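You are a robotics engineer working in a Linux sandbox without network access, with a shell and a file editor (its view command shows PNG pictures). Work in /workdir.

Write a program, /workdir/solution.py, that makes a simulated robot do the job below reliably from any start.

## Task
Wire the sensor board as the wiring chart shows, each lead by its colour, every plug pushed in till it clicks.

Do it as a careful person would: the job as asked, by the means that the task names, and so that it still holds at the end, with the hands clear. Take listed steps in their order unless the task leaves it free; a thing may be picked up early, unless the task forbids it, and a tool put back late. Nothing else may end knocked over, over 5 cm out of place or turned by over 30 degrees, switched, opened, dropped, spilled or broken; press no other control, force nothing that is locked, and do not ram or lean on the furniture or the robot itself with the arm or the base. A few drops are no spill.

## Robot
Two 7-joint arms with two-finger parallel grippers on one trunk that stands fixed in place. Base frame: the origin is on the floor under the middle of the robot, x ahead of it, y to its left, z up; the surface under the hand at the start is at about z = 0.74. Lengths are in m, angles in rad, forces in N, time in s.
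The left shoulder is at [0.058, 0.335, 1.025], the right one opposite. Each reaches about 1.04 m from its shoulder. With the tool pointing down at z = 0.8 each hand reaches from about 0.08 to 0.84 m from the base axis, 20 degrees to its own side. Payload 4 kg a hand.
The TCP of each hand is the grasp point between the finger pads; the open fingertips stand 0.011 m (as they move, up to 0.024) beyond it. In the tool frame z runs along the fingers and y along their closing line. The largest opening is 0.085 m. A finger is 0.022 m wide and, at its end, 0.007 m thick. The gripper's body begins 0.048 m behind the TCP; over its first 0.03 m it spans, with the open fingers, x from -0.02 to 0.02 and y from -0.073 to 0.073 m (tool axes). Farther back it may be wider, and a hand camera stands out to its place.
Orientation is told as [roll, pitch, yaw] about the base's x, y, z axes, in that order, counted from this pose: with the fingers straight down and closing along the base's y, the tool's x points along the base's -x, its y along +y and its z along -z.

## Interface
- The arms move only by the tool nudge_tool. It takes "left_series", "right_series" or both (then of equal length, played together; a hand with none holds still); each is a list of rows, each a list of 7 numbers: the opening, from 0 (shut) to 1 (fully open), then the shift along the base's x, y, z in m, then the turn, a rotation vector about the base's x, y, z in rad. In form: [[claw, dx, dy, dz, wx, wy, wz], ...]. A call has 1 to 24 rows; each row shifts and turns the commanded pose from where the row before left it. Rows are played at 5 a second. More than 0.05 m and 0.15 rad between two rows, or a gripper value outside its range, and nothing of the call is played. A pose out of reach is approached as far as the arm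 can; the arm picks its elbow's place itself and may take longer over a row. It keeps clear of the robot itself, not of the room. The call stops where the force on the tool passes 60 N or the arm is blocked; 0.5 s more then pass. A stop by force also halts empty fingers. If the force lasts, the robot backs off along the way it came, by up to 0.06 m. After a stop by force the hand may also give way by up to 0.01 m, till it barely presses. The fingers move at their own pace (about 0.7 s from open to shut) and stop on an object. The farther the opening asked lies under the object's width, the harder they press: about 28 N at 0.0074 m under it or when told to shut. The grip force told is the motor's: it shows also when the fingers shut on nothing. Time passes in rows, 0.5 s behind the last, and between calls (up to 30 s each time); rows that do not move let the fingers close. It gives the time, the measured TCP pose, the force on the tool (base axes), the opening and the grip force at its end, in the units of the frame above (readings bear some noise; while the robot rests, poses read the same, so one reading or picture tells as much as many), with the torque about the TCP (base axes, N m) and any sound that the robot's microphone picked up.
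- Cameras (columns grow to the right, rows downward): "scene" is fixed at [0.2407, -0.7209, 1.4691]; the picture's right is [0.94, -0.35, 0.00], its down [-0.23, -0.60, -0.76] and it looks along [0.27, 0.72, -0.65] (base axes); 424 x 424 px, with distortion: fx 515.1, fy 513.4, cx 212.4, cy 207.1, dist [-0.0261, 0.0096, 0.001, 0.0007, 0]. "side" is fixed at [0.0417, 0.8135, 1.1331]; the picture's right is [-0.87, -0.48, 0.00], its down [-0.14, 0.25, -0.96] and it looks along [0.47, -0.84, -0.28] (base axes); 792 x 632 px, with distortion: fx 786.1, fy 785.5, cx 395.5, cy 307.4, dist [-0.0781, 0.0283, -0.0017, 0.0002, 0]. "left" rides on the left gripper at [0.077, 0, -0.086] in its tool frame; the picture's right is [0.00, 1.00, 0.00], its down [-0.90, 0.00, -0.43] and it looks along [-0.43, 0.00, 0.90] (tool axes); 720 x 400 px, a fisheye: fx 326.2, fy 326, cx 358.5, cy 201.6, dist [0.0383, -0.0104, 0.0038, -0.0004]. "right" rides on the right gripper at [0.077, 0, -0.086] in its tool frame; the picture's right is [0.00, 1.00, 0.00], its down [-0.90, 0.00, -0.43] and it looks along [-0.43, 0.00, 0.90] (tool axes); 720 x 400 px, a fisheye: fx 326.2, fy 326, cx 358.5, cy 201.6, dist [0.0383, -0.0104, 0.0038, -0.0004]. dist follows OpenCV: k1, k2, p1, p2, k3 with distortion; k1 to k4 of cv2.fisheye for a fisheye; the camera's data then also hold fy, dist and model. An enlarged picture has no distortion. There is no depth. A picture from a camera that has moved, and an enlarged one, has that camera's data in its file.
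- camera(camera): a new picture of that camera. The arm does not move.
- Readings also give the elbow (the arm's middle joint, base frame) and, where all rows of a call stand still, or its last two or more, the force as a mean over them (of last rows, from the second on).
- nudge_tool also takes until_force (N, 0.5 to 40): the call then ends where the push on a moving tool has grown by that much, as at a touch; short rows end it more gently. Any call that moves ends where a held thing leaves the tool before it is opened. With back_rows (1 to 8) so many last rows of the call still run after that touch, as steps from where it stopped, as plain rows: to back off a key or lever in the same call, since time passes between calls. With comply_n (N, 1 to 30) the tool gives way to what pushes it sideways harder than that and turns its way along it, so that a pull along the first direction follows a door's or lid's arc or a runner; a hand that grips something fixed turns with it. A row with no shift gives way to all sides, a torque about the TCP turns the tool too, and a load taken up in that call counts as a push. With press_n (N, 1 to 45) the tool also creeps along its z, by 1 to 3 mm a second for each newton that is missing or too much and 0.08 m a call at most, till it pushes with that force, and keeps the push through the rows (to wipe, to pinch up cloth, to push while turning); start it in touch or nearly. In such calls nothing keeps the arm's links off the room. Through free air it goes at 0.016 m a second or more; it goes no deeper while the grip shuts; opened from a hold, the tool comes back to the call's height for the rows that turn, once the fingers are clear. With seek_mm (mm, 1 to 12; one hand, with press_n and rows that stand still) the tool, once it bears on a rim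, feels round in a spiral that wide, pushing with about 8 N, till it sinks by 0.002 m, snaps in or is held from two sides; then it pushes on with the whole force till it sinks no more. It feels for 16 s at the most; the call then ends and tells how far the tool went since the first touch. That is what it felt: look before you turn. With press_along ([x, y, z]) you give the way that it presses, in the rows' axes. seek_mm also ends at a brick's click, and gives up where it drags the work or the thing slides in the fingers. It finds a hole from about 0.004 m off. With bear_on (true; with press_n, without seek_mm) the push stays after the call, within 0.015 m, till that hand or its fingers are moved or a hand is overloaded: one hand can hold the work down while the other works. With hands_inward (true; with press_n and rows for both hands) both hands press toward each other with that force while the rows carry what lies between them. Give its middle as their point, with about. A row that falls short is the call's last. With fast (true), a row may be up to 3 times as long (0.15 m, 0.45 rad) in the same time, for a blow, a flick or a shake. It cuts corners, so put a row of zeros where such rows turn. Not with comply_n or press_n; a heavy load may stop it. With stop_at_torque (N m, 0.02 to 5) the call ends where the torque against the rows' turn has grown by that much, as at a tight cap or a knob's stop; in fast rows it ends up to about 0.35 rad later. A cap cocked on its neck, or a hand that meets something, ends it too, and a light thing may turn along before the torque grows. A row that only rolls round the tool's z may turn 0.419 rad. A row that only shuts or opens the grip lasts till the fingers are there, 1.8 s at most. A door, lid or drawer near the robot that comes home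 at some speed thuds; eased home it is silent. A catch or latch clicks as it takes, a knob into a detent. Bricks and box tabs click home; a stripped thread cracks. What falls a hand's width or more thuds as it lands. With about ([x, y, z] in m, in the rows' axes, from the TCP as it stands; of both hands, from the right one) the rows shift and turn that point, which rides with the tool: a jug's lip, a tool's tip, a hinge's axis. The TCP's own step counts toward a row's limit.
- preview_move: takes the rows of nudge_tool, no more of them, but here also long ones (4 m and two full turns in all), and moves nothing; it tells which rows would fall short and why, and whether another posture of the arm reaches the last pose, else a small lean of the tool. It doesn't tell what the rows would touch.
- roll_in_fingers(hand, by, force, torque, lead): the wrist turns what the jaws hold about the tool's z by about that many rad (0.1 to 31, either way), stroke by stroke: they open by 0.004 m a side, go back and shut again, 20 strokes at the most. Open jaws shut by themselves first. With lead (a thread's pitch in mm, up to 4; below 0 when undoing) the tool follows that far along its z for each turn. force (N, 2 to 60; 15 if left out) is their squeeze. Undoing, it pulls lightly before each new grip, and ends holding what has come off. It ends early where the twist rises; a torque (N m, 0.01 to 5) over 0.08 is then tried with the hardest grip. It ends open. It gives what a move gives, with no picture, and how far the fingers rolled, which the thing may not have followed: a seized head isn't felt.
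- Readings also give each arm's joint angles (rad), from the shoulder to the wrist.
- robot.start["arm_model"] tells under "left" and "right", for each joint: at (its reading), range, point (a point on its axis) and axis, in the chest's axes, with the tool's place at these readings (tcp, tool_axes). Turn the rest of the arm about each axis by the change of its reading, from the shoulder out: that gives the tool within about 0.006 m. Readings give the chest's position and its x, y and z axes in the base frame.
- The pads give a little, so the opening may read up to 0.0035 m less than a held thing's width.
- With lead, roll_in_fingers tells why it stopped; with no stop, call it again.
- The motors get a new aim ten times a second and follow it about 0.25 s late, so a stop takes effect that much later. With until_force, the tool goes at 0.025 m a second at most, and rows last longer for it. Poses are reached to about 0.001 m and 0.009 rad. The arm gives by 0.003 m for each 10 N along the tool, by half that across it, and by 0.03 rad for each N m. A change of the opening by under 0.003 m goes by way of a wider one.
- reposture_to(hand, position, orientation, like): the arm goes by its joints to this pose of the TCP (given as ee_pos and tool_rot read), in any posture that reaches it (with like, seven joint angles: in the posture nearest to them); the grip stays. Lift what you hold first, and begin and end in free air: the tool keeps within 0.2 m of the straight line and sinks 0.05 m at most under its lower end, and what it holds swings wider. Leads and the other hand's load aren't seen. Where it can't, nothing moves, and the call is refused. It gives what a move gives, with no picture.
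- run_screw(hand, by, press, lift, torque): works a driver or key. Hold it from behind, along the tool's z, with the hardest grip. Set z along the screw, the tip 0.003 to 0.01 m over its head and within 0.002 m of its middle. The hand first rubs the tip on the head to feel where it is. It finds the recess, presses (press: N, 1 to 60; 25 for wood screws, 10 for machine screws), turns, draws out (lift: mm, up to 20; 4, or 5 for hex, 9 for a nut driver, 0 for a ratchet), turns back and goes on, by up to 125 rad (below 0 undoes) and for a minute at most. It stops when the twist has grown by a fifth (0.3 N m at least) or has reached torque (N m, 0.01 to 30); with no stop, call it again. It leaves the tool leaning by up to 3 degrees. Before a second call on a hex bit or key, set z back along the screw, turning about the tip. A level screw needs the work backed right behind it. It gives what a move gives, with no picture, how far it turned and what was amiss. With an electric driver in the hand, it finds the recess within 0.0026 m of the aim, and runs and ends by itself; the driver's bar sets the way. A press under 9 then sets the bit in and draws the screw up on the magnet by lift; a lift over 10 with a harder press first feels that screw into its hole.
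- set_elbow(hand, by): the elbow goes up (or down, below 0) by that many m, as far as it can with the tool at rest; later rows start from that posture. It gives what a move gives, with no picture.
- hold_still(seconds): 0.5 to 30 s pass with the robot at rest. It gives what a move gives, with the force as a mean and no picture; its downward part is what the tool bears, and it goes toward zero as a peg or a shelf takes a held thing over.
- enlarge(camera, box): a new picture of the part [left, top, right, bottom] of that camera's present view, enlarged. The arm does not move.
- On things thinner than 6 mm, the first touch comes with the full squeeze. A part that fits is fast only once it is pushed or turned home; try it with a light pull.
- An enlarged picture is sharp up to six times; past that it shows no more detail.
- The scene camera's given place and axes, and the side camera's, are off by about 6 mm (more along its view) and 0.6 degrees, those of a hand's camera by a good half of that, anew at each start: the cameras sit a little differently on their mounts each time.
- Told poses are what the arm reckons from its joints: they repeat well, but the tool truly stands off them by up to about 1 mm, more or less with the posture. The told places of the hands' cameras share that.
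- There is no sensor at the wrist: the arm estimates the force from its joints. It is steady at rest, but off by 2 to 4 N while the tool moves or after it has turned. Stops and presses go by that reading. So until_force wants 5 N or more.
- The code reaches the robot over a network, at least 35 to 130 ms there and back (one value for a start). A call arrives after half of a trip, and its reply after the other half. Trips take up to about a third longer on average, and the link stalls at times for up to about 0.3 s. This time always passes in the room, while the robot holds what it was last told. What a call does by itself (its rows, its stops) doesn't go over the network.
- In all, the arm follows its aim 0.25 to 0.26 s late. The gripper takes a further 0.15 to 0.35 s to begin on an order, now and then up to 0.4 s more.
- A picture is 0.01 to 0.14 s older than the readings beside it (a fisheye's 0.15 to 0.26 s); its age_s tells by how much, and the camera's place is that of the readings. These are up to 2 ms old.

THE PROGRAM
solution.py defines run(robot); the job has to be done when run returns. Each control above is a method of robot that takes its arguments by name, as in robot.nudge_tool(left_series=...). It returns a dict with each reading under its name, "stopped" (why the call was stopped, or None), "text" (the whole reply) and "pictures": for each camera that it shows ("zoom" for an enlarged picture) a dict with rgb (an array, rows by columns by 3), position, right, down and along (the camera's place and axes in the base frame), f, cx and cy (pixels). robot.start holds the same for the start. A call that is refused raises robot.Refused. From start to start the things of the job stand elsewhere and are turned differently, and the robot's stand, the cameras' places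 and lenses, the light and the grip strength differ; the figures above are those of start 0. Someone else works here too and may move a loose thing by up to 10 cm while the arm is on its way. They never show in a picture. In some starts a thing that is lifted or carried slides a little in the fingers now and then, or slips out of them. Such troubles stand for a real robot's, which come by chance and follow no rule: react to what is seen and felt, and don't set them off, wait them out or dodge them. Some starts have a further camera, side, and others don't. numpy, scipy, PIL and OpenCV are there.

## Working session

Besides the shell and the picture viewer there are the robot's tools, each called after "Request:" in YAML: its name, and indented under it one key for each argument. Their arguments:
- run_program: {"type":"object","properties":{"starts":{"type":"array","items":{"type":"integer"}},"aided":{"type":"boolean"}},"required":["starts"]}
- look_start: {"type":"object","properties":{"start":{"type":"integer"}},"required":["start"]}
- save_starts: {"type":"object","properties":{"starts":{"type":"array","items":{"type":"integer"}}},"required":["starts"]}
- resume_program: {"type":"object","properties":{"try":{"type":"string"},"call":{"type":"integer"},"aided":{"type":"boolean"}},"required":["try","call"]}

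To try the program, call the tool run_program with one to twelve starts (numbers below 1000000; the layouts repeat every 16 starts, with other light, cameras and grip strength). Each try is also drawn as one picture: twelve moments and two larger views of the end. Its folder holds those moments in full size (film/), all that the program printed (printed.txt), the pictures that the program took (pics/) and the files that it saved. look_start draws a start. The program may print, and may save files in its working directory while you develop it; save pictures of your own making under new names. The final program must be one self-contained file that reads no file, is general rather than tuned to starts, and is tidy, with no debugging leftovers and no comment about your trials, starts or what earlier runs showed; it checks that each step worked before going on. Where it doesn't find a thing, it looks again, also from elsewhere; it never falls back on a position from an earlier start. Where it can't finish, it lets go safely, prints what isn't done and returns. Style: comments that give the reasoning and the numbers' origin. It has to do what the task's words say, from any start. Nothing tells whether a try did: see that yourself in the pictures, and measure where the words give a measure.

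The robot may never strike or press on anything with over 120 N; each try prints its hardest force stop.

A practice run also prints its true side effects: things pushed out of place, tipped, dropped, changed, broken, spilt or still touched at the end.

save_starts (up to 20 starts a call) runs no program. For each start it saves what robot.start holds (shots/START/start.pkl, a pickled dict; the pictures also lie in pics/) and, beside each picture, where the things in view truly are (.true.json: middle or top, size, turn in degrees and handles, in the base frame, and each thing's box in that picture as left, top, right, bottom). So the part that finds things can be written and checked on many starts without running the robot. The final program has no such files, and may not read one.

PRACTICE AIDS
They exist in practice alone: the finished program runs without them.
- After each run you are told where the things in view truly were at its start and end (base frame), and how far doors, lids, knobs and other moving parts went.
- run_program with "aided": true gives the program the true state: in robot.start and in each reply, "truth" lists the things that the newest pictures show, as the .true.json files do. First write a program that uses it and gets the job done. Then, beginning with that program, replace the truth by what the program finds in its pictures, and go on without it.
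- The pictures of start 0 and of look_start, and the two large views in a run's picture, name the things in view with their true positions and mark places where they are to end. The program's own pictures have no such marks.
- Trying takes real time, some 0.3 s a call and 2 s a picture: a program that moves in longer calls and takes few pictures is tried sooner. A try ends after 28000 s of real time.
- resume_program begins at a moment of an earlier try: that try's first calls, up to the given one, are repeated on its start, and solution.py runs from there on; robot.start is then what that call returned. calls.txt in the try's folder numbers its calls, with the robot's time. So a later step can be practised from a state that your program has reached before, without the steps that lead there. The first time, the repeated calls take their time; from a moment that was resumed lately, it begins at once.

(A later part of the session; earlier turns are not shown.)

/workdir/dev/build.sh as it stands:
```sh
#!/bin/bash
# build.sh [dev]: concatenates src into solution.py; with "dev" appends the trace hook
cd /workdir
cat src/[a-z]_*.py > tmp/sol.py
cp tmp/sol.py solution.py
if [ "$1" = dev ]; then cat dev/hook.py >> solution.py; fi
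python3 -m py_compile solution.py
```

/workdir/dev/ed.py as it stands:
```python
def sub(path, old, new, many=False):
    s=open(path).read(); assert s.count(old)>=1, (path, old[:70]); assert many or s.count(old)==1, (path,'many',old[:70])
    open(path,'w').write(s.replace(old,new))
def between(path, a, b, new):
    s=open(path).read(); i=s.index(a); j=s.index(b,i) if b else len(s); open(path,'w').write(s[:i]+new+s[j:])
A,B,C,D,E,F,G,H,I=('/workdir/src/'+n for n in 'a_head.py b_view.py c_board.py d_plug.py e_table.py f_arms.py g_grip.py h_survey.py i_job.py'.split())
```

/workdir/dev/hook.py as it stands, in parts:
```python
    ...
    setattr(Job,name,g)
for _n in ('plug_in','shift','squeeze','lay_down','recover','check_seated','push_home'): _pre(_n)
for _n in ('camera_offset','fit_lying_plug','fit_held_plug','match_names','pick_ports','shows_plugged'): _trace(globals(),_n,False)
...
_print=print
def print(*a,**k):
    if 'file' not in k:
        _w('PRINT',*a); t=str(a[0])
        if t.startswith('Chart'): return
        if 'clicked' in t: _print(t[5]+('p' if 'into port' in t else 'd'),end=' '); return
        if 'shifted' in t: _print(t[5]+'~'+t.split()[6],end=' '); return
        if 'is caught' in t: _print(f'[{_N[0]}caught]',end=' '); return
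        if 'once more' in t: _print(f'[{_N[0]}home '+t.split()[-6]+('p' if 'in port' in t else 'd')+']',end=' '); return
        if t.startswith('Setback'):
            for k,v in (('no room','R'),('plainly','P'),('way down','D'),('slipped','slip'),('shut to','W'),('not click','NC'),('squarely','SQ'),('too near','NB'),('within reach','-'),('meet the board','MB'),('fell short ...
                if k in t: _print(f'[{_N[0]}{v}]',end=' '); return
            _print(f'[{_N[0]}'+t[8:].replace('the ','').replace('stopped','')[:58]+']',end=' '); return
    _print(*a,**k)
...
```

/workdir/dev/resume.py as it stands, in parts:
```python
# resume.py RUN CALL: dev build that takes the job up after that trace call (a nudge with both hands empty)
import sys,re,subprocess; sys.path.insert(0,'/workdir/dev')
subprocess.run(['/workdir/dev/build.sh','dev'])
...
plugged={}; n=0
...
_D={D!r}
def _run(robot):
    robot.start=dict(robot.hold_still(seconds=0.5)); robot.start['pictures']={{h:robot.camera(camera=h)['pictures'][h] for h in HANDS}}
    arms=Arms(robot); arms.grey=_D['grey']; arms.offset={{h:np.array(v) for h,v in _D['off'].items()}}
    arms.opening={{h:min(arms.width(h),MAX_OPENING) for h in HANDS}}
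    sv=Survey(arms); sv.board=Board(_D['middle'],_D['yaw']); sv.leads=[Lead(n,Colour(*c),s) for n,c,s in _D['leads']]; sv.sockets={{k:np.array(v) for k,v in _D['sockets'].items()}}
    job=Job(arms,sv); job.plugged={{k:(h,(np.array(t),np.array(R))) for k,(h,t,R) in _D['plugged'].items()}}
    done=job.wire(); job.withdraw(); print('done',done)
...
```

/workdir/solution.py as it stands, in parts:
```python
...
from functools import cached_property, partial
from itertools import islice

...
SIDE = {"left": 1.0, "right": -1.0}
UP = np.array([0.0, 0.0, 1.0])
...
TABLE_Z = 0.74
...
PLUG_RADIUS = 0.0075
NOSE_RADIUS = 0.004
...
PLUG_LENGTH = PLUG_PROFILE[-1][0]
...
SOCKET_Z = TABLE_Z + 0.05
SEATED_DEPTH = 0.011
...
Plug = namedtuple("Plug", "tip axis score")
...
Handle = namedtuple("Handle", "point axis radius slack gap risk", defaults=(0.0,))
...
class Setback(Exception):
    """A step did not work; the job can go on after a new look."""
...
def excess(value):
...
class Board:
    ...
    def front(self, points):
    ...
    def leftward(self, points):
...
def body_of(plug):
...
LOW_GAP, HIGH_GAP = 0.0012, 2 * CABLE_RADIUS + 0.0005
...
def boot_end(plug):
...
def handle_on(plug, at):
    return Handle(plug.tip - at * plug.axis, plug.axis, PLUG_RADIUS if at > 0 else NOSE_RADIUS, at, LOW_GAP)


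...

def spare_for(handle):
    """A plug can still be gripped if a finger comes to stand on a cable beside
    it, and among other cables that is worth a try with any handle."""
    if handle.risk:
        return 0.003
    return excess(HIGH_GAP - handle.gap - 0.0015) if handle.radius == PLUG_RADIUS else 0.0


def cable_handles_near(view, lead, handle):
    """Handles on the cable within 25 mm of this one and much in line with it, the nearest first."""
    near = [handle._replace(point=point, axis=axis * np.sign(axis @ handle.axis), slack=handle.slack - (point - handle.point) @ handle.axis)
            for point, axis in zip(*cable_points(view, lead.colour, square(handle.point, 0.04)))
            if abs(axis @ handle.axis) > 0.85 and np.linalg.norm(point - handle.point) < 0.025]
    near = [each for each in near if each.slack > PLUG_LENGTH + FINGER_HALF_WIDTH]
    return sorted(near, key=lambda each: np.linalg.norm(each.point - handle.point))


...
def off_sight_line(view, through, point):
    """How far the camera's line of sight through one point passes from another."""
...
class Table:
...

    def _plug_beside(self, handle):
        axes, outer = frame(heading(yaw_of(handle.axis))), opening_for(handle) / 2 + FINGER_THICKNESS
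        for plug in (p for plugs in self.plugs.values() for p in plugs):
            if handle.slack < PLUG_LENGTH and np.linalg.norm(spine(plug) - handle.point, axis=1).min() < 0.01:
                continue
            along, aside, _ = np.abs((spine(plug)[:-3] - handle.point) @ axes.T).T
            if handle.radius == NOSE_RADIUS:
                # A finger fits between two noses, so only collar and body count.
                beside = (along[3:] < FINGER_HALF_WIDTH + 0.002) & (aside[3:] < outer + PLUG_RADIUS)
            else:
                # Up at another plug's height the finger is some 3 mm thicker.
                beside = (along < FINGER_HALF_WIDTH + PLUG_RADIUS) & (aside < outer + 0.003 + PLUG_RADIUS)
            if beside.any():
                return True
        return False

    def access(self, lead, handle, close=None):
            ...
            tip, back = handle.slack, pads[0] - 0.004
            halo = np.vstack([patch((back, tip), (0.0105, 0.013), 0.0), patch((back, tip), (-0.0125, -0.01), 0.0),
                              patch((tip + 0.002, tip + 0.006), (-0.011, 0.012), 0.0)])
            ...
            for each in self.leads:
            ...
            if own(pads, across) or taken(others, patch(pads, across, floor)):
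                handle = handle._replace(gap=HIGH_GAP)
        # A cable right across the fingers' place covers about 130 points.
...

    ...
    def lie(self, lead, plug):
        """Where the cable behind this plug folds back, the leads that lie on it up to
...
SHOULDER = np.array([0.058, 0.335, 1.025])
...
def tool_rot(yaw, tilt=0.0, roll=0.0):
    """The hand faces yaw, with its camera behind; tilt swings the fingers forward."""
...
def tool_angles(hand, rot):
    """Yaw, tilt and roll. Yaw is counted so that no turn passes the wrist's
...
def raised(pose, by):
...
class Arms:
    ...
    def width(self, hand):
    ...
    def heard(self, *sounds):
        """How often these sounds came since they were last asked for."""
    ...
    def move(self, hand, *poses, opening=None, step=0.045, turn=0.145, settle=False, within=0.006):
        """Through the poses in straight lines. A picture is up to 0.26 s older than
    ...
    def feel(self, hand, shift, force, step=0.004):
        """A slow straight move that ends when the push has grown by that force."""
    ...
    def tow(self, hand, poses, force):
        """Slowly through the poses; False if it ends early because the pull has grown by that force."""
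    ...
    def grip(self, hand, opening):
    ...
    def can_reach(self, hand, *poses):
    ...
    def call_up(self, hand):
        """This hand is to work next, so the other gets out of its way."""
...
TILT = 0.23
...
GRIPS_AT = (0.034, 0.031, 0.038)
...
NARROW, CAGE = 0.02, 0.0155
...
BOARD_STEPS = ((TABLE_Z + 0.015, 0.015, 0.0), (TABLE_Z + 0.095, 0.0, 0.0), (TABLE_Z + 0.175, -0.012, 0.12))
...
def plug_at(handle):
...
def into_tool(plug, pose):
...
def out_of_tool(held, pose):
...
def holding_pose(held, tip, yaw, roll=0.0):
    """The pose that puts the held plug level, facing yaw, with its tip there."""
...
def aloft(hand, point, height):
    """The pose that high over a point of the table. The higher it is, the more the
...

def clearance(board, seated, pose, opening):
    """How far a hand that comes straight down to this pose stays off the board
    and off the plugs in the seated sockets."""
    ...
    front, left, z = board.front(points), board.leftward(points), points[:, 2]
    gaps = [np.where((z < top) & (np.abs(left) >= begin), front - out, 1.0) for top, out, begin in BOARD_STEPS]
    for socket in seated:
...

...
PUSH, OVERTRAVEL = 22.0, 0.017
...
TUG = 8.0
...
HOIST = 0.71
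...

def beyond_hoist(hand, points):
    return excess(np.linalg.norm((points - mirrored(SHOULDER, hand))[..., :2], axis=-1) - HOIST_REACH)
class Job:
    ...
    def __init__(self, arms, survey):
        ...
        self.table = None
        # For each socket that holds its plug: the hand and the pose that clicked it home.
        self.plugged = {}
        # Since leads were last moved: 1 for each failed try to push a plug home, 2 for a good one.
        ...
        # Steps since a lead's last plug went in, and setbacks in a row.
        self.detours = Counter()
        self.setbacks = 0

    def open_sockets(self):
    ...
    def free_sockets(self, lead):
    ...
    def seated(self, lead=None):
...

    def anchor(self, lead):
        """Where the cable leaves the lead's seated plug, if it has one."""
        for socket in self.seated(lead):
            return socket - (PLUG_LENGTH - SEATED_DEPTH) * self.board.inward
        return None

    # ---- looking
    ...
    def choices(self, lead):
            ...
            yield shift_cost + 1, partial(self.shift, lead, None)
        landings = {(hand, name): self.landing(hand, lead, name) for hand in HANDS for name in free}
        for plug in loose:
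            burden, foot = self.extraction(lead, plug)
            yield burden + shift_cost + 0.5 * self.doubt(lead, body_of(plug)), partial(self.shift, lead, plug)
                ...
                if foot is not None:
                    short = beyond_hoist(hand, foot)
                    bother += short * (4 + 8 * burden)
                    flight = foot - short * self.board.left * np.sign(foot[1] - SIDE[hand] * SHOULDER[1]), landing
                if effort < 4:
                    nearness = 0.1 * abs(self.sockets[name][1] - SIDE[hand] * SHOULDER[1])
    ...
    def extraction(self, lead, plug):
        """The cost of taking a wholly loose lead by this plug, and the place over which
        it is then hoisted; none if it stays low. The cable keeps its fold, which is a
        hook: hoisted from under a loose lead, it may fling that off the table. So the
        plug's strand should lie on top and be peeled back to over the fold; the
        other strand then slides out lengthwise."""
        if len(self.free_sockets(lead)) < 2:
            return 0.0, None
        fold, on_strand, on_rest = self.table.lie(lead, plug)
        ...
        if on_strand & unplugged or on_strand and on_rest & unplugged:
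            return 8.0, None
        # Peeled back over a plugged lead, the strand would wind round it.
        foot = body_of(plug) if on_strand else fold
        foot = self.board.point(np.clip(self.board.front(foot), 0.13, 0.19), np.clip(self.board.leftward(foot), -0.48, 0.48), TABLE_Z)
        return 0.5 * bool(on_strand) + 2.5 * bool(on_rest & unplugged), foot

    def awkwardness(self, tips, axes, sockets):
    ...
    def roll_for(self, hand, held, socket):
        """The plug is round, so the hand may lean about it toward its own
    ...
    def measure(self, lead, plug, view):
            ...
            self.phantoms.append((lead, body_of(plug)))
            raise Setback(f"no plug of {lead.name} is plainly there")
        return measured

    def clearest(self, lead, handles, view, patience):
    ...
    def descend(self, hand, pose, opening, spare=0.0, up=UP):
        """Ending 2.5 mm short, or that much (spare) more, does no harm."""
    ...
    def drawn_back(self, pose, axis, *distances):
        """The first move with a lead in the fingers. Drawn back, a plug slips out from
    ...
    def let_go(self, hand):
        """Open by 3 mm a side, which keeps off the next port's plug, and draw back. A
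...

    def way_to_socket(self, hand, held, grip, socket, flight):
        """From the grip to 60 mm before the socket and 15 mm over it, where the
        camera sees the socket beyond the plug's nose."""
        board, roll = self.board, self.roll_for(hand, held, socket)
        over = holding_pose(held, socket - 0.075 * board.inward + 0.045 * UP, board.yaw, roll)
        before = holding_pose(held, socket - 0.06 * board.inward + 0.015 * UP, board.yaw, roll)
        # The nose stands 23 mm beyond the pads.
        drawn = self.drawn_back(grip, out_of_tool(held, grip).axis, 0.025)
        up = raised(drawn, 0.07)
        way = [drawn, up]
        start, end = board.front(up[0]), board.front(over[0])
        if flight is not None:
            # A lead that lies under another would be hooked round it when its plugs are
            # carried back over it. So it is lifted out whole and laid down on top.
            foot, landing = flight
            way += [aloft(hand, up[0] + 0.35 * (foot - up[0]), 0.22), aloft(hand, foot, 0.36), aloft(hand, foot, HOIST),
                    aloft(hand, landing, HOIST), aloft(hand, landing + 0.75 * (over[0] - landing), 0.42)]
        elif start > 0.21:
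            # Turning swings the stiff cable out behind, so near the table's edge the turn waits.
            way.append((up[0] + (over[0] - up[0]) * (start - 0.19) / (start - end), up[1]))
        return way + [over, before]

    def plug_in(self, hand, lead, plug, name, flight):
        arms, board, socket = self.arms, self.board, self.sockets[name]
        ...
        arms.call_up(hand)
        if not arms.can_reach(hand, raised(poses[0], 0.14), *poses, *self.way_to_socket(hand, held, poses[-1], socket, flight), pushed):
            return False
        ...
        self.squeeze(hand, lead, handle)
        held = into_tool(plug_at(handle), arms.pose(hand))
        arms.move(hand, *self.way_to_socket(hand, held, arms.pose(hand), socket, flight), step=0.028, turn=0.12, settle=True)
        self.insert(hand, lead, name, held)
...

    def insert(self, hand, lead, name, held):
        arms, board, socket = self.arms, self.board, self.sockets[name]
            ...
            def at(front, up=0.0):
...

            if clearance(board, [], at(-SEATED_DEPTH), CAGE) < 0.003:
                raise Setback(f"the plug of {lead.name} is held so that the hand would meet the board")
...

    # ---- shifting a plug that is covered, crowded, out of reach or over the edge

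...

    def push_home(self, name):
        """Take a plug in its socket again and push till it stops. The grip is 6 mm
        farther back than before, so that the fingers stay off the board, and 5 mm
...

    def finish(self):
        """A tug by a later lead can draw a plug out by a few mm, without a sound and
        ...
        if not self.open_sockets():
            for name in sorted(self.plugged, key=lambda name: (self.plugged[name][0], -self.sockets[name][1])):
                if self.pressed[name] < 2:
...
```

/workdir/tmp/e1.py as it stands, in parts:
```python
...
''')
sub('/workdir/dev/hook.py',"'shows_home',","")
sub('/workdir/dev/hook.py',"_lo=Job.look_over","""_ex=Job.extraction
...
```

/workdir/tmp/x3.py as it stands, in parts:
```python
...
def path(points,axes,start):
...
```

```bash
cd /workdir && cat > tmp/e12.py <<'E'
import sys; sys.path.insert(0,'/workdir/dev')
from ed import *
# 1 board check without the lamp
sub(G,'def clearance(board, seated, pose, opening):','def clearance(board, seated, pose, opening, steps=BOARD_STEPS):')
sub(G,'for top, out, begin in BOARD_STEPS]','for top, out, begin in steps]')
sub(I,'if clearance(board, [], at(-SEATED_DEPTH), CAGE) < 0.003:','if clearance(board, [], at(-SEATED_DEPTH), CAGE, BOARD_STEPS[:2]) < 0.003:')
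# 2 spare for cables
between(E,'def spare_for(handle):','def cable_handles_near','''def spare_for(handle):
    """A plug can still be gripped if a finger comes to stand on a cable beside it.
    With a thin handle the squeeze tells, as the table may be met up to 3 mm early."""
    if handle.risk or handle.radius < PLUG_RADIUS:
        return 0.003
    return excess(HIGH_GAP - handle.gap - 0.0015)


''')
# 3 propped plugs
sub(E,'''    return Handle(plug.tip - at * plug.axis, plug.axis, PLUG_RADIUS if at > 0 else NOSE_RADIUS, at, LOW_GAP)''',
'''    """The fingertips reach 15 mm at most below a plug that is propped up."""
    point = plug.tip - at * plug.axis
    return Handle(point, plug.axis, PLUG_RADIUS if at > 0 else NOSE_RADIUS, at, max(LOW_GAP, point[2] - TABLE_Z - 0.015))''')
sub(E,'handle = handle._replace(gap=HIGH_GAP)','handle = handle._replace(gap=max(handle.gap, HIGH_GAP))')
sub(E,'    def _plug_beside(self, handle):','''    def revise(self, lead, plug):
        """A closely measured plug takes the place of its sightings. One that is
        propped up shows elsewhere in each view, and may have been counted twice."""
        self.plugs[lead] = [plug] + [each for each in self.plugs[lead]
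                                     if min(off_sight_line(view, body_of(each), body_of(plug)) for view in self.views) > 0.009]

    def _plug_beside(self, handle):''')
sub(I,'''is plainly there")
        return measured''','''is plainly there")
        self.table.revise(lead, measured)
        return measured''')
# 4, 5
sub(I,'''def beyond_hoist(hand, points):''','''# A hoisted lead is lifted over foot and comes down at landing. One that others
# lay on (covered) may catch in their loops.
Flight = namedtuple("Flight", "foot landing covered")
# For a plugged socket: the hand that did it, its roll, and the socket's place as that arm reckons it.
Seat = namedtuple("Seat", "hand roll point")


def beyond_hoist(hand, points):''')
sub(I,'''        # For each socket that holds its plug: the hand and the pose that clicked it home.
''','''        # The Seat of each socket that holds its plug.
''')
sub(I,'''        self.detours = Counter()
        self.setbacks = 0''','''        self.detours = Counter()
        self.setbacks = 0
        self.relaid = Counter()''')
sub(I,'''        landings = {(hand, name)''','''        for name in (name for name in lead.sockets if name in self.plugged):
            yield self.relay_cost(lead, name), partial(self.relay, lead, name)
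        landings = {(hand, name)''')
sub(I,'burden, foot = self.extraction(lead, plug)','burden, foot, covered = self.extraction(lead, plug)')
sub(I,'''                    short = beyond_hoist(hand, foot)
                    bother += short * (4 + 8 * burden)
                    flight = foot - short * self.board.left * np.sign(foot[1] - SIDE[hand] * SHOULDER[1]), landing
''','''                    bother += beyond_hoist(hand, foot) * (4 + 8 * burden)
                    flight = Flight(self.within_hoist(hand, foot), landing, covered)
''')
sub(I,'''        """The cost of taking a wholly loose lead by this plug, and the place over which
        it is then hoisted; none if it stays low. The cable keeps its fold, which is a
        hook: hoisted from under a loose lead, it may fling that off the table. So the
        plug's strand should lie on top and be peeled back to over the fold; the
        other strand then slides out lengthwise."""
        if len(self.free_sockets(lead)) < 2:
            return 0.0, None''','''        """The cost of taking a wholly loose lead by this plug, the place over which it is
        then hoisted (none if it stays low), and whether it is covered. The cable keeps
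        its fold, which is a hook: hoisted from under a loose lead, it may fling that
        off the table. So the plug's strand should lie on top and be peeled back to
        over the fold; the other strand then slides out lengthwise."""
        if len(self.free_sockets(lead)) < 2:
            return 0.0, None, False''')
sub(I,'return 8.0, None\n','return 8.0, None, True\n')
sub(I,'''2.5 * bool(on_rest & unplugged), foot
''','''2.5 * bool(on_rest & unplugged), foot, bool((on_strand | on_rest) - unplugged)

    def within_hoist(self, hand, foot):
        return foot - beyond_hoist(hand, foot) * self.board.left * np.sign(foot[1] - SIDE[hand] * SHOULDER[1])

    def relay_cost(self, lead, name):
        """Laying a lead anew comes before shifting if its loose plug is not seen, else after
        some three steps in vain; and much later if a loose lead lies on it."""
        _, on_strand, on_rest = self.table.lie(lead, self.seated_plug(self.sockets[name]))
        under_loose = any(not self.seated(each) for each in on_strand | on_rest)
        return 3.7 + bool(self.table.plugs[lead]) + 3 * under_loose + 2 * self.relaid[lead]
''')
sub(I,'''    def anchor(self, lead):
        """Where the cable leaves the lead's seated plug, if it has one."""
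        for socket in self.seated(lead):
            return socket - (PLUG_LENGTH - SEATED_DEPTH) * self.board.inward
        return None
''','''    def seated_plug(self, socket):
        return Plug(socket + SEATED_DEPTH * self.board.inward, self.board.inward, 1.0)

    def anchor(self, lead):
        """Where the cable leaves the lead's seated plug, if it has one."""
        return next((boot_end(self.seated_plug(socket)) for socket in self.seated(lead)), None)
''')
between(I,'    def way_to_socket(','    def plug_in(','''    def way_to_socket(self, hand, held, grip, socket, flight):
        """From the grip to 60 mm before the socket and 15 mm over it, where the camera sees
        the socket beyond the plug's nose. In three legs: up, across at full height, down."""
        board, roll = self.board, self.roll_for(hand, held, socket)
        over = holding_pose(held, socket - 0.075 * board.inward + 0.045 * UP, board.yaw, roll)
        before = holding_pose(held, socket - 0.06 * board.inward + 0.015 * UP, board.yaw, roll)
        # The nose stands 23 mm beyond the pads.
        drawn = self.drawn_back(grip, out_of_tool(held, grip).axis, 0.025)
        up = raised(drawn, 0.07)
        if flight is None:
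            # Turning swings the stiff cable out behind, so near the table's edge the turn waits.
            start, end = board.front(up[0]), board.front(over[0])
            inward = [(up[0] + (over[0] - up[0]) * (start - 0.19) / (start - end), up[1])] if start > 0.21 else []
            return [drawn, up], inward, [over, before]
        # A lead that lies under another would be hooked round it when its plugs are
        # carried back over it. So it is lifted out whole and laid down on top.
        foot, landing, _ = flight
        rise = [drawn, up, aloft(hand, up[0] + 0.35 * (foot - up[0]), 0.22), aloft(hand, foot, 0.36), aloft(hand, foot, HOIST),
                aloft(hand, foot + 0.1 * (landing - foot), HOIST)]
        return rise, [aloft(hand, landing, HOIST)], [aloft(hand, landing + 0.75 * (over[0] - landing), 0.42), over, before]

''')
sub(I,'*self.way_to_socket(hand, held, poses[-1], socket, flight), pushed)','*chain(*self.way_to_socket(hand, held, poses[-1], socket, flight)), pushed)')
sub(A,'from itertools import islice','from itertools import chain, islice')
between(I,'        held = into_tool(plug_at(handle), arms.pose(hand))\n        arms.move(hand, *self.way_to_socket','    def insert(','''        self.carry_in(hand, lead, name, plug_at(handle), flight)
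        return True

    def carry_in(self, hand, lead, name, plug, flight):
        """With this plug in the fingers: to its socket, in, and away."""
        arms = self.arms
        held = into_tool(plug, arms.pose(hand))
        rise, across, fall = self.way_to_socket(hand, held, arms.pose(hand), self.sockets[name], flight)
        if flight is not None and flight.covered:
            # A lead that is torn from the fingers flies far. So where the pull grows, it goes down.
            arms.move(hand, *rise, step=0.028, turn=0.12)
            if not arms.tow(hand, across, TUG):
                print(f"{lead.name}: is caught, and is laid down early.")
            rise = across = []
        arms.move(hand, *rise, *across, *fall, step=0.028, turn=0.12, settle=True)
        self.insert(hand, lead, name, held)
        tcp, rot = arms.pose(hand)
        pads = tcp + (SOCKET_Z - tcp[2]) / rot[2, 2] * rot[:, 2]
        self.plugged[name] = Seat(hand, tool_angles(hand, rot)[2], self.board.point(0, self.board.leftward(pads), SOCKET_Z))
        self.balked, self.phantoms = ([entry for entry in each if entry[0] is not lead] for each in (self.balked, self.phantoms))
        self.detours[lead] = 0
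        print(f"{lead.name}: clicked into {name}.")
        self.let_go(hand)

''')
sub(I,'''    # ---- shifting a plug that is covered''','''    # ---- going back to a seated plug

    def seated_grip(self, name):
        """Far back on the body, so that the fingers stay off the board, and 3 mm deeper
        than on the table, since a plug that stands out sags; for that the hand leans more."""
        _, roll, point = self.plugged[name]
        rot = tool_rot(self.board.yaw, TILT + 0.03, roll)
        return handle_on(self.seated_plug(point), max(GRIPS_AT)).point - 0.014 * rot[:, 2], rot

    def take_seated(self, name):
        arms, hand, pose = self.arms, self.plugged[name].hand, self.seated_grip(name)
        up = -pose[1][:, 2]
        back = pose[0] + 0.045 * up, pose[1]
        arms.call_up(hand)
        arms.move(hand, raised(back, 0.09), back, opening=NARROW)
        self.descend(hand, pose, NARROW, up=up)
        arms.grip(hand, 0.0)
        if arms.width(hand) < 0.011:
            raise Setback(f"the plug in {name} is not between the fingers")

    def push_home(self, name):
        """Take a plug in its socket again and push till it stops, also from 6 mm out."""
        hand = self.plugged[name].hand
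        self.pressed[name] += 1
        self.take_seated(name)
        if not self.arms.feel(hand, (0.006 + OVERTRAVEL) * self.board.inward, PUSH):
            raise Setback(f"the plug in {name} could not be pushed home")
        self.pressed[name] += 1
        self.let_go(hand)

    def relay(self, lead, name):
        """The loose plug is out of sight or hard to get at, but the seated one is not.
        So that is drawn out, and the lead is hoisted by it and laid down anew."""
        arms, board, socket = self.arms, self.board, self.sockets[name]
        (hand, _, point), grip = self.plugged[name], self.seated_grip(name)
        held, out = into_tool(self.seated_plug(point), grip), (grip[0] - 0.03 * board.inward, grip[1])
        foot = self.within_hoist(hand, board.point(0.16, board.leftward(socket), TABLE_Z))
        flight = Flight(foot, self.landing(hand, lead, name)[1], True)
        self.relaid[lead] += 1
        arms.call_up(hand)
        if not arms.can_reach(hand, raised(grip, 0.14), grip, *chain(*self.way_to_socket(hand, held, out, socket, flight))):
            return False
        self.take_seated(name)
        arms.move(hand, out, step=0.005)
        if not arms.heard("pop"):
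            raise Setback(f"the plug in {name} did not come out")
        print(f"{lead.name}: is drawn out of {name}, to be laid anew.")
        del self.plugged[name]
        self.holding[hand] = lead
        self.carry_in(hand, lead, name, out_of_tool(held, arms.pose(hand)), flight)
        return True

    # ---- shifting a plug that is covered''')
between(I,'''    def push_home(self, name):
        """Take a plug in its socket again and push till it stops. The grip''','    def finish(self):','')
sub(I,'key=lambda name: (self.plugged[name][0], ','key=lambda name: (self.plugged[name].hand, ')
E
python3 tmp/e12.py && python3 - <<'E'
import sys; sys.path.insert(0,'/workdir/dev')
from ed import *
sub('/workdir/dev/hook.py',"'check_seated','push_home')","'check_seated','push_home','relay')")
sub('/workdir/dev/hook.py',"        if 'is caught' in t:","        if 'laid anew' in t: _print(f'[{_N[0]}relay]',end=' '); return\n        if 'is caught' in t:")
sub('/workdir/dev/resume.py',"job.plugged={{k:(h,(np.array(t),np.array(R))) for k,(h,t,R) in _D['plugged'].items()}}",
"job.plugged={{k:Seat(h,tool_angles(h,np.array(R))[2],sv.board.point(0,sv.board.leftward(np.array(t)+(SOCKET_Z-t[2])/R[2][2]*np.array(R)[:,2]),SOCKET_Z)) for k,(h,t,R) in _D['plugged'].items()}}")
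E
python3 dev/resume.py 024_start131 261 && tail -c 600 solution.py
```

```text
ot); arms.grey=_D['grey']; arms.offset={h:np.array(v) for h,v in _D['off'].items()}
    arms.opening={h:min(arms.width(h),MAX_OPENING) for h in HANDS}
    sv=Survey(arms); sv.board=Board(_D['middle'],_D['yaw']); sv.leads=[Lead(n,Colour(*c),s) for n,c,s in _D['leads']]; sv.sockets={k:np.array(v) for k,v in _D['sockets'].items()}
    job=Job(arms,sv); job.plugged={k:Seat(h,tool_angles(h,np.array(R))[2],sv.board.point(0,sv.board.leftward(np.array(t)+(SOCKET_Z-t[2])/R[2][2]*np.array(R)[:,2]),SOCKET_Z)) for k,(h,t,R) in _D['plugged'].items()}
    done=job.wire(); job.withdraw(); print('done',done)
```

Request:
resume_program:
  try: "024_start131"
  call: 261

```text
start 131: the program ran to its end; ended at 887 s after 211 calls; force stops 0; side effects: none; picture: runs/025_start131/film.png
truly, at the start (base frame, m): yellow lead middle [0.376, 0.188, 0.747]; yellow plug middle [0.41, 0.023, 0.747], turned -159.0 degrees; yellow plug middle [0.449, 0.038, 0.747], turned -159.0 degrees; purple lead middle [0.371, -0.318, 0.744]; purple plug middle [0.353, -0.147, 0.747], turned 0.0 degrees; purple plug middle [0.394, -0.151, 0.747], turned -179.0 degrees; blue lead middle [0.432, 0.286, 0.745]; blue plug middle [0.517, 0.14, 0.747], turned -138.0 degrees; blue plug middle [0.556, 0.167, 0.747], turned -146.0 degrees; green lead middle [0.42, 0.327, 0.743]; green plug middle [0.316, 0.192, 0.747], turned 151.0 degrees; green plug middle [0.351, 0.171, 0.747], turned 153.0 degrees; orange lead middle [0.466, -0.225, 0.744]; orange plug middle [0.532, -0.071, 0.747], turned 159.0 degrees; orange plug middle [0.571, -0.087, 0.747], turned 150.0 degrees; wiring chart middle [0.795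, -0.019, 0.903], turned -90.0 degrees
truly, at the end (base frame, m): yellow lead middle [0.452, 0.197, 0.76]; yellow plug middle [0.593, 0.017, 0.79], turned -142.0 degrees; yellow plug middle [0.593, 0.375, 0.789], turned -118.0 degrees; purple lead middle [0.458, 0.088, 0.775]; purple plug middle [0.593, 0.22, 0.79], turned 90.0 degrees; purple plug middle [0.593, -0.051, 0.79], turned 102.0 degrees; blue lead middle [0.441, -0.056, 0.762]; blue plug middle [0.593, -0.19, 0.79], turned 92.0 degrees; blue plug middle [0.593, 0.085, 0.79], turned 90.0 degrees; green lead middle [0.478, -0.176, 0.764]; green plug middle [0.593, -0.085, 0.791], turned -82.0 degrees; green plug middle [0.593, -0.285, 0.79], turned 93.0 degrees; orange lead middle [0.463, -0.206, 0.759]; orange plug middle [0.593, -0.017, 0.79], turned 87.0 degrees; orange plug middle [0.593, -0.38, 0.79], turned 88.0 degrees
[15relay] 6d 6p 1d 1p done True
real s 732
```

```bash
cd /workdir && python3 dev/tr.py 025_start131 6 32 | grep -v "camera\|extr" | cut -c1-170; python3 dev/resume.py 024_start128 210
```

```text
6 nudge r t544 [.3671,-.1612,1.064] [.0,-.0,.0] F [-.3,.4,-.5] op .0853
   > table 1: 50/152/-48 73/129/-48
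## relay [lead 6,the device for port 6]
8 nudge r t549 [.3204,-.5594,1.0997] [-.0,.0,.0] F [-.5,1.8,-.3] op .0853
10 nudge l t553 [.5693,-.2651,.843] [-.41,-.24,.11] F [.1,-1.1,.9] op .02
11 nudge l t554 [.5691,-.2652,.8428] [-.41,-.24,.11] F [.2,-1.0,.9] op .02
12 nudge l t554 [.5763,-.2739,.8216] [-.41,-.24,.11] F [-1.2,.0,1.3] op .02
13 nudge l t556 [.5797,-.2817,.8031] [-.41,-.24,.11] F [1.2,1.3,-.5] op .02
14 nudge l t558 [.58,-.2811,.8029] [-.41,-.24,.1] F [1.1,.5,-1.1] op .0147
15 nudge l t560 [.5509,-.2824,.8025] [-.41,-.24,.1] F [2.0,.5,-.9] op .0145 heard: pop
PRINT lead 6: is drawn out of the device for port 6,to be laid anew.
16 nudge l t565 [.4507,-.2299,1.099] [.0,-.73,-.96] F [-.2,-1.4,-3.4] op .0145
17 nudge l t569 [.4497,-.1889,1.4486] [-.02,-1.23,-.91] F [1.6,-1.8,-.8] op .0145
18 nudge l t584 [.4504,.1803,1.4498] [.01,-1.22,-.39] F [.5,-.3,-1.5] op .0145
19 nudge l t589 [.49,-.2154,1.0245] [-.21,-.57,-.37] F [-.1,1.2,-.3] op .0145
20 nudge l t593 [.5111,-.2801,.8187] [-.41,-.24,.11] F [-.6,.9,-1.0] op .0145
21 enlarge l
   > fit_held_plug  = P([.5534,-.2848,.808] yaw 0 pitch 2.7 sc .98)
   > sockets []
22 nudge l t595 [.5646,-.2792,.8021] [-.41,-.2,.1] F [-1.5,1.3,.0] op .0145
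23 nudge l t597 [.581,-.2811,.8037] [-.41,-.2,.09] F [.1,-2.4,.4] op .0145 heard: snap stopped in row 9 (left hand): FORCE
PRINT lead 6: clicked into the device for port 6.
24 nudge l t599 [.5807,-.2789,.804] [-.41,-.2,.1] F [1.2,-1.1,-.3] op .0208
25 nudge l t600 [.5719,-.2641,.8393] [-.41,-.2,.1] F [.9,-.6,-2.2] op .0208
26 nudge l t601 [.5526,-.264,.9306] [-.41,-.19,.1] F [.9,.2,-2.0] op .036
27 nudge l t604 [.367,.1595,1.0632] [.0,-.0,.0] F [.5,-.1,-2.5] op .0853
29 nudge r t608 [.3672,-.1607,1.0633] [.0,-.0,.0] F [-.6,-.2,-1.9] op .0853
   > table 1: 50/154/-48 73/130/-48 | 6: 203/129/96
## plug_in [right,lead 6,P([.4041,.1618] yaw 96 sc .98),port 6,None]
31 nudge l t613 [.3206,.5596,1.0999] [.0,.0,.0] F [1.0,.5,-1.9] op .0853
```

Request:
resume_program:
  try: "024_start128"
  call: 210

```text
start 128: the program ran to its end; ended at 1192 s after 442 calls; force stops 0; side effects: none; picture: runs/026_start128/film.png
truly, at the start (base frame, m): yellow lead middle [0.434, 0.34, 0.743]; yellow plug middle [0.363, 0.18, 0.748], turned -178.0 degrees; yellow plug middle [0.412, 0.175, 0.748], turned -160.0 degrees; purple lead middle [0.323, -0.176, 0.743]; purple plug middle [0.269, -0.014, 0.747], turned -169.0 degrees; purple plug middle [0.31, -0.005, 0.747], turned -169.0 degrees; blue lead middle [0.387, 0.241, 0.745]; blue plug middle [0.414, 0.064, 0.747], turned 12.0 degrees; blue plug middle [0.447, 0.095, 0.747], turned 4.0 degrees; green lead middle [0.305, 0.252, 0.743]; green plug middle [0.275, 0.084, 0.747], turned 177.0 degrees; green plug middle [0.317, 0.082, 0.747], turned 177.0 degrees; orange lead middle [0.464, -0.233, 0.743]; orange plug middle [0.382, -0.083, 0.747], turned -159.0 degrees; orange plug middle [0.421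, -0.067, 0.747], turned -159.0 degrees; wiring chart middle [0.805, -0.035, 0.903], turned -92.0 degrees
truly, at the end (base frame, m): yellow lead middle [0.49, 0.222, 0.771]; yellow plug middle [0.543, 0.017, 0.79], turned -90.0 degrees; yellow plug middle [0.543, 0.375, 0.789], turned 85.0 degrees; purple lead middle [0.419, 0.11, 0.763]; purple plug middle [0.543, -0.051, 0.79], turned -87.0 degrees; purple plug middle [0.543, 0.22, 0.789], turned 82.0 degrees; blue lead middle [0.428, -0.019, 0.77]; blue plug middle [0.543, 0.085, 0.789], turned -106.0 degrees; blue plug middle [0.543, -0.19, 0.789], turned -105.0 degrees; green lead middle [0.383, -0.188, 0.759]; green plug middle [0.543, -0.285, 0.789], turned 109.0 degrees; green plug middle [0.543, -0.085, 0.79], turned 91.0 degrees; orange lead middle [0.433, -0.198, 0.758]; orange plug middle [0.543, -0.38, 0.789], turned -74.0 degrees; orange plug middle [0.543, -0.017, 0.789], turned 79.0 degrees
[18caught] 3p [38W] [49P] [63relay] [66caught] 3p [82R] [92R] [102R] [119caught] 3~151 3~153 lead 3: has come out of port 3.
[171caught] 3p [194caught] 3~221 [214caught] 3~211 [234caught] 3~146 [247R] [257R] [274caught] 3~98 3~170 3d done True
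real s 1351
```

```bash
cd /workdir
python3 dev/tr.py 026_start128 14 24 | cut -c1-170; python3 dev/tr.py 026_start128 62 70 | cut -c1-170; sed -n 1,40p dev/tops.py
```

```text
14 nudge l t461 [.3514,.0315,.7702] [.0,-.23,-2.35] F [.0,1.3,-1.6] op .0218
## squeeze [left,lead 3,H([.347,.028] yaw -135 s .034)]
15 nudge l t463 [.3513,.0315,.7702] [.0,-.23,-2.35] F [.3,1.2,-1.6] op .015
16 nudge l t468 [.3688,.0323,1.0539] [-.0,-.66,-.77] F [-2.3,6.5,-4.0] op .0143
17 nudge l t472 [.3749,.0755,1.4501] [-.01,-1.23,-.68] F [-.8,7.7,-6.2] op .0143
18 nudge l t487 [.4183,.4114,1.4492] [-.02,-1.23,.21] F [-2.1,-1.4,-8.8] op .0143 stopped in row 13 (left hand): FORCE
PRINT lead 3: is caught,and is laid down early.
19 nudge l t492 [.4439,.0487,.9328] [.01,-.39,-.13] F [-2.4,-.3,-3.4] op .0143
20 nudge l t494 [.4602,.0184,.8281] [.01,-.23,-.01] F [-3.4,.0,-2.1] op .0143
21 enlarge l
   > fit_held_plug  = P([.5009,.0184,.8091] yaw -1 pitch 4.2 sc 1.00)
   > sockets [(.6,.4,.94)]
22 nudge l t496 [.5146,.0172,.8122] [.0,-.16,.0] F [-2.4,.6,-1.7] op .0143
23 nudge l t498 [.5312,.0169,.8121] [.0,-.15,-.0] F [-2.0,-.2,-1.7] op .0143 heard: snap stopped in row 9 (left hand): FORCE
PRINT lead 3: clicked into port 3.
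24 nudge l t500 [.532,.0166,.8127] [.0,-.16,.0] F [-.7,-1.4,-.5] op .0204
62 nudge l t558 [.5292,.0172,.8039] [.0,-.26,.0] F [-.2,.4,.2] op .0143
63 nudge l t560 [.4983,.0168,.8037] [.0,-.26,-.01] F [.4,-.7,.8] op .0143 heard: pop
PRINT lead 3: is drawn out of port 3,to be laid anew.
64 nudge l t566 [.3977,.0172,1.2602] [-.0,-.96,-.75] F [1.5,.7,1.4] op .0143
65 nudge l t568 [.4012,.0657,1.4483] [.0,-1.23,-.67] F [2.2,.2,1.9] op .0143
66 nudge l t582 [.4227,.3899,1.4482] [-.02,-1.23,.17] F [-2.9,.1,-6.5] op .0143 stopped in row 12 (left hand): FORCE
PRINT lead 3: is caught,and is laid down early.
67 nudge l t588 [.4427,.0372,.901] [.01,-.35,-.09] F [-2.5,.4,-1.4] op .0143
68 nudge l t589 [.4581,.0173,.8193] [.0,-.27,-.01] F [-3.1,.1,-2.2] op .0143
69 enlarge l
   > fit_held_plug  = P([.5001,.017,.8053] yaw -1 pitch -.3 sc 1.00)
   > sockets [(.4,.1,.94)]
70 nudge l t591 [.5121,.0162,.8032] [-.0,-.27,.01] F [-3.5,.4,-1.3] op .0143
# tops.py RUN [cols]: stitched top view of every overview
import sys; sys.path[:0]=['/workdir/dev','/workdir/tmp']
from ov import *
ims=[]
last=None
for r,board,leads,sockets,plugged,views,n in steps(sys.argv[1]):
    if len(sys.argv)>3 and not int(sys.argv[3])<=n<=int(sys.argv[4]): continue
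    vs=sorted(views(),key=lambda v:-board.leftward(v.origin))
    area=S.sheet(board.point(-.03,.66,.742),-board.left,-board.inward,1.32,.45,.0022)
    half=area.shape[1]//2; parts=[]
    for v,a in zip(vs,(area[:,:half],area[:,half:])):
        p=v.project(a).astype(np.float32); im=cv2.remap(v.picture['rgb'],p[...,0],p[...,1],cv2.INTER_LINEAR); parts.append(np.clip(im*(140/np.mean(r.grey['left' if v is vs[0] else 'right'])),0,255).astype(np.uint8))
    im=np.ascontiguousarray(np.hstack(parts))
    if last is not None and np.abs(cv2.blur(im.astype(np.float32)-last,(3,3))).max(2).__gt__(40).sum()<60: continue
    last=im.astype(np.float32); cv2.putText(im,str(n),(2,200),0,.5,(255,255,0),1); ims.append(im)
c=int(sys.argv[2]) if len(sys.argv)>2 else 3
while len(ims)%c: ims.append(0*ims[0])
cv2.imwrite('/workdir/tmp/m.png',np.vstack([np.hstack(ims[i:i+c]) for i in range(0,len(ims),c)])[...,::-1])
```

```bash
cd /workdir && ls runs/026_start128/pics | head -12; ls runs/026_start128/pics | wc -l; python3 - <<'E'
import cv2,glob,numpy as np,os
fs=sorted(glob.glob('/workdir/runs/026_start128/pics/*_left.png'),key=lambda f:int(os.path.basename(f).split('_')[0]))
print([os.path.basename(f)[:3] for f in fs])
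sel=[fs[i] for i in (1,2,3,5,6,9,10,12)]
ims=[]
for f in sel:
    im=cv2.imread(f)[::-1,::-1]; im=cv2.resize(np.ascontiguousarray(im[60:300,250:600]),None,fx=1.4,fy=1.4); cv2.putText(im,os.path.basename(f)[:3],(4,20),0,.6,(0,255,255),1); ims.append(im)
cv2.imwrite('/workdir/tmp/m.png',np.vstack([np.hstack(ims[:4]),np.hstack(ims[4:])]))
E
```

```text
250_left.json
250_left.png
251_right.json
251_right.png
254_left.json
254_left.png
256_right.json
256_right.png
260_zoom.json
260_zoom.png
272_zoom.json
272_zoom.png
176
['250', '254', '279', '295', '305', '330', '341', '351', '362', '382', '418', '440', '461', '481', '502', '512', '523', '543', '563']
```

View /workdir/tmp/m.png

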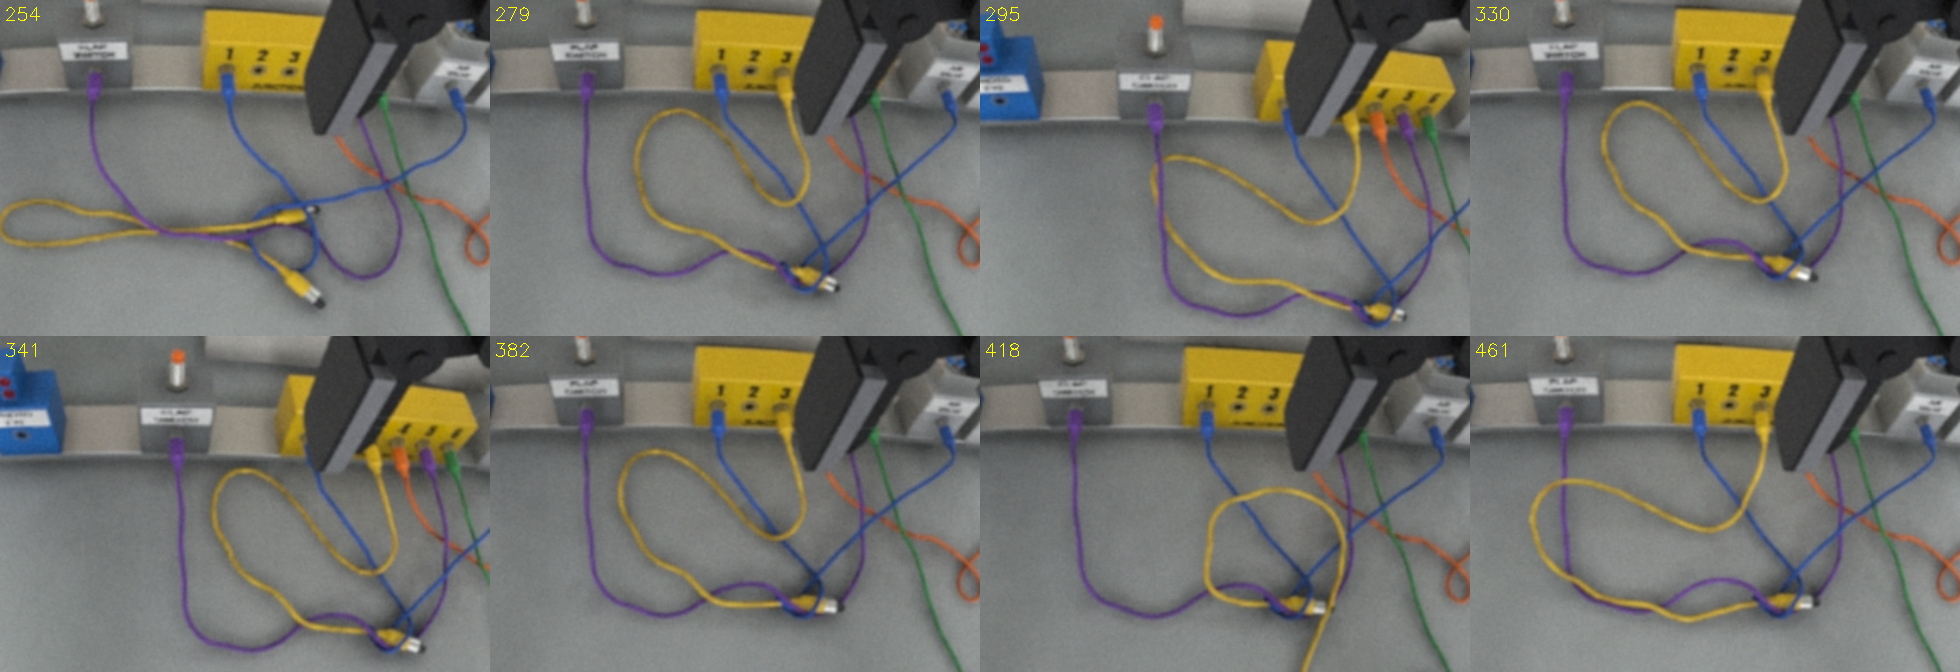

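```bash
cd /workdir && python3 dev/resume.py 024_start128 225
```

```text
(no output)
```

Request:
resume_program:
  try: "024_start128"
  call: 225

```text
start 128: the program ran to its end; ended at 968 s after 286 calls; force stops 0; side effects: none; picture: runs/027_start128/film.png
truly, at the start (base frame, m): yellow lead middle [0.434, 0.34, 0.743]; yellow plug middle [0.363, 0.18, 0.748], turned -178.0 degrees; yellow plug middle [0.412, 0.175, 0.748], turned -160.0 degrees; purple lead middle [0.323, -0.176, 0.743]; purple plug middle [0.269, -0.014, 0.747], turned -169.0 degrees; purple plug middle [0.31, -0.005, 0.747], turned -169.0 degrees; blue lead middle [0.387, 0.241, 0.745]; blue plug middle [0.414, 0.064, 0.747], turned 12.0 degrees; blue plug middle [0.447, 0.095, 0.747], turned 4.0 degrees; green lead middle [0.305, 0.252, 0.743]; green plug middle [0.275, 0.084, 0.747], turned 177.0 degrees; green plug middle [0.317, 0.082, 0.747], turned 177.0 degrees; orange lead middle [0.464, -0.233, 0.743]; orange plug middle [0.382, -0.083, 0.747], turned -159.0 degrees; orange plug middle [0.421, -0.067, 0.747], turned -159.0 degrees; wiring chart middle [0.805, -0.035, 0.903], turned -92.0 degrees
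truly, at the end (base frame, m): yellow lead middle [0.471, 0.147, 0.784]; yellow plug middle [0.543, 0.374, 0.79], turned -88.0 degrees; yellow plug middle [0.543, 0.017, 0.789], turned -90.0 degrees; purple lead middle [0.435, 0.054, 0.765]; purple plug middle [0.543, -0.051, 0.79], turned -87.0 degrees; purple plug middle [0.543, 0.22, 0.79], turned 83.0 degrees; blue lead middle [0.462, -0.018, 0.784]; blue plug middle [0.543, 0.085, 0.79], turned -96.0 degrees; blue plug middle [0.543, -0.189, 0.79], turned -92.0 degrees; green lead middle [0.383, -0.192, 0.758]; green plug middle [0.543, -0.285, 0.789], turned 109.0 degrees; green plug middle [0.543, -0.085, 0.789], turned 92.0 degrees; orange lead middle [0.432, -0.198, 0.759]; orange plug middle [0.543, -0.38, 0.789], turned -65.0 degrees; orange plug middle [0.543, -0.017, 0.789], turned 83.0 degrees
[11R] [21R] [31R] 3~284 [67caught] [74SQ] [97caught] 3p 3d lead 1: has come out of the device for port 1.
1d done True
real s 1112
```

```bash
cd /workdir && dev/build.sh dev && cp -r src old/src_v11
```

```text
(no output)
```

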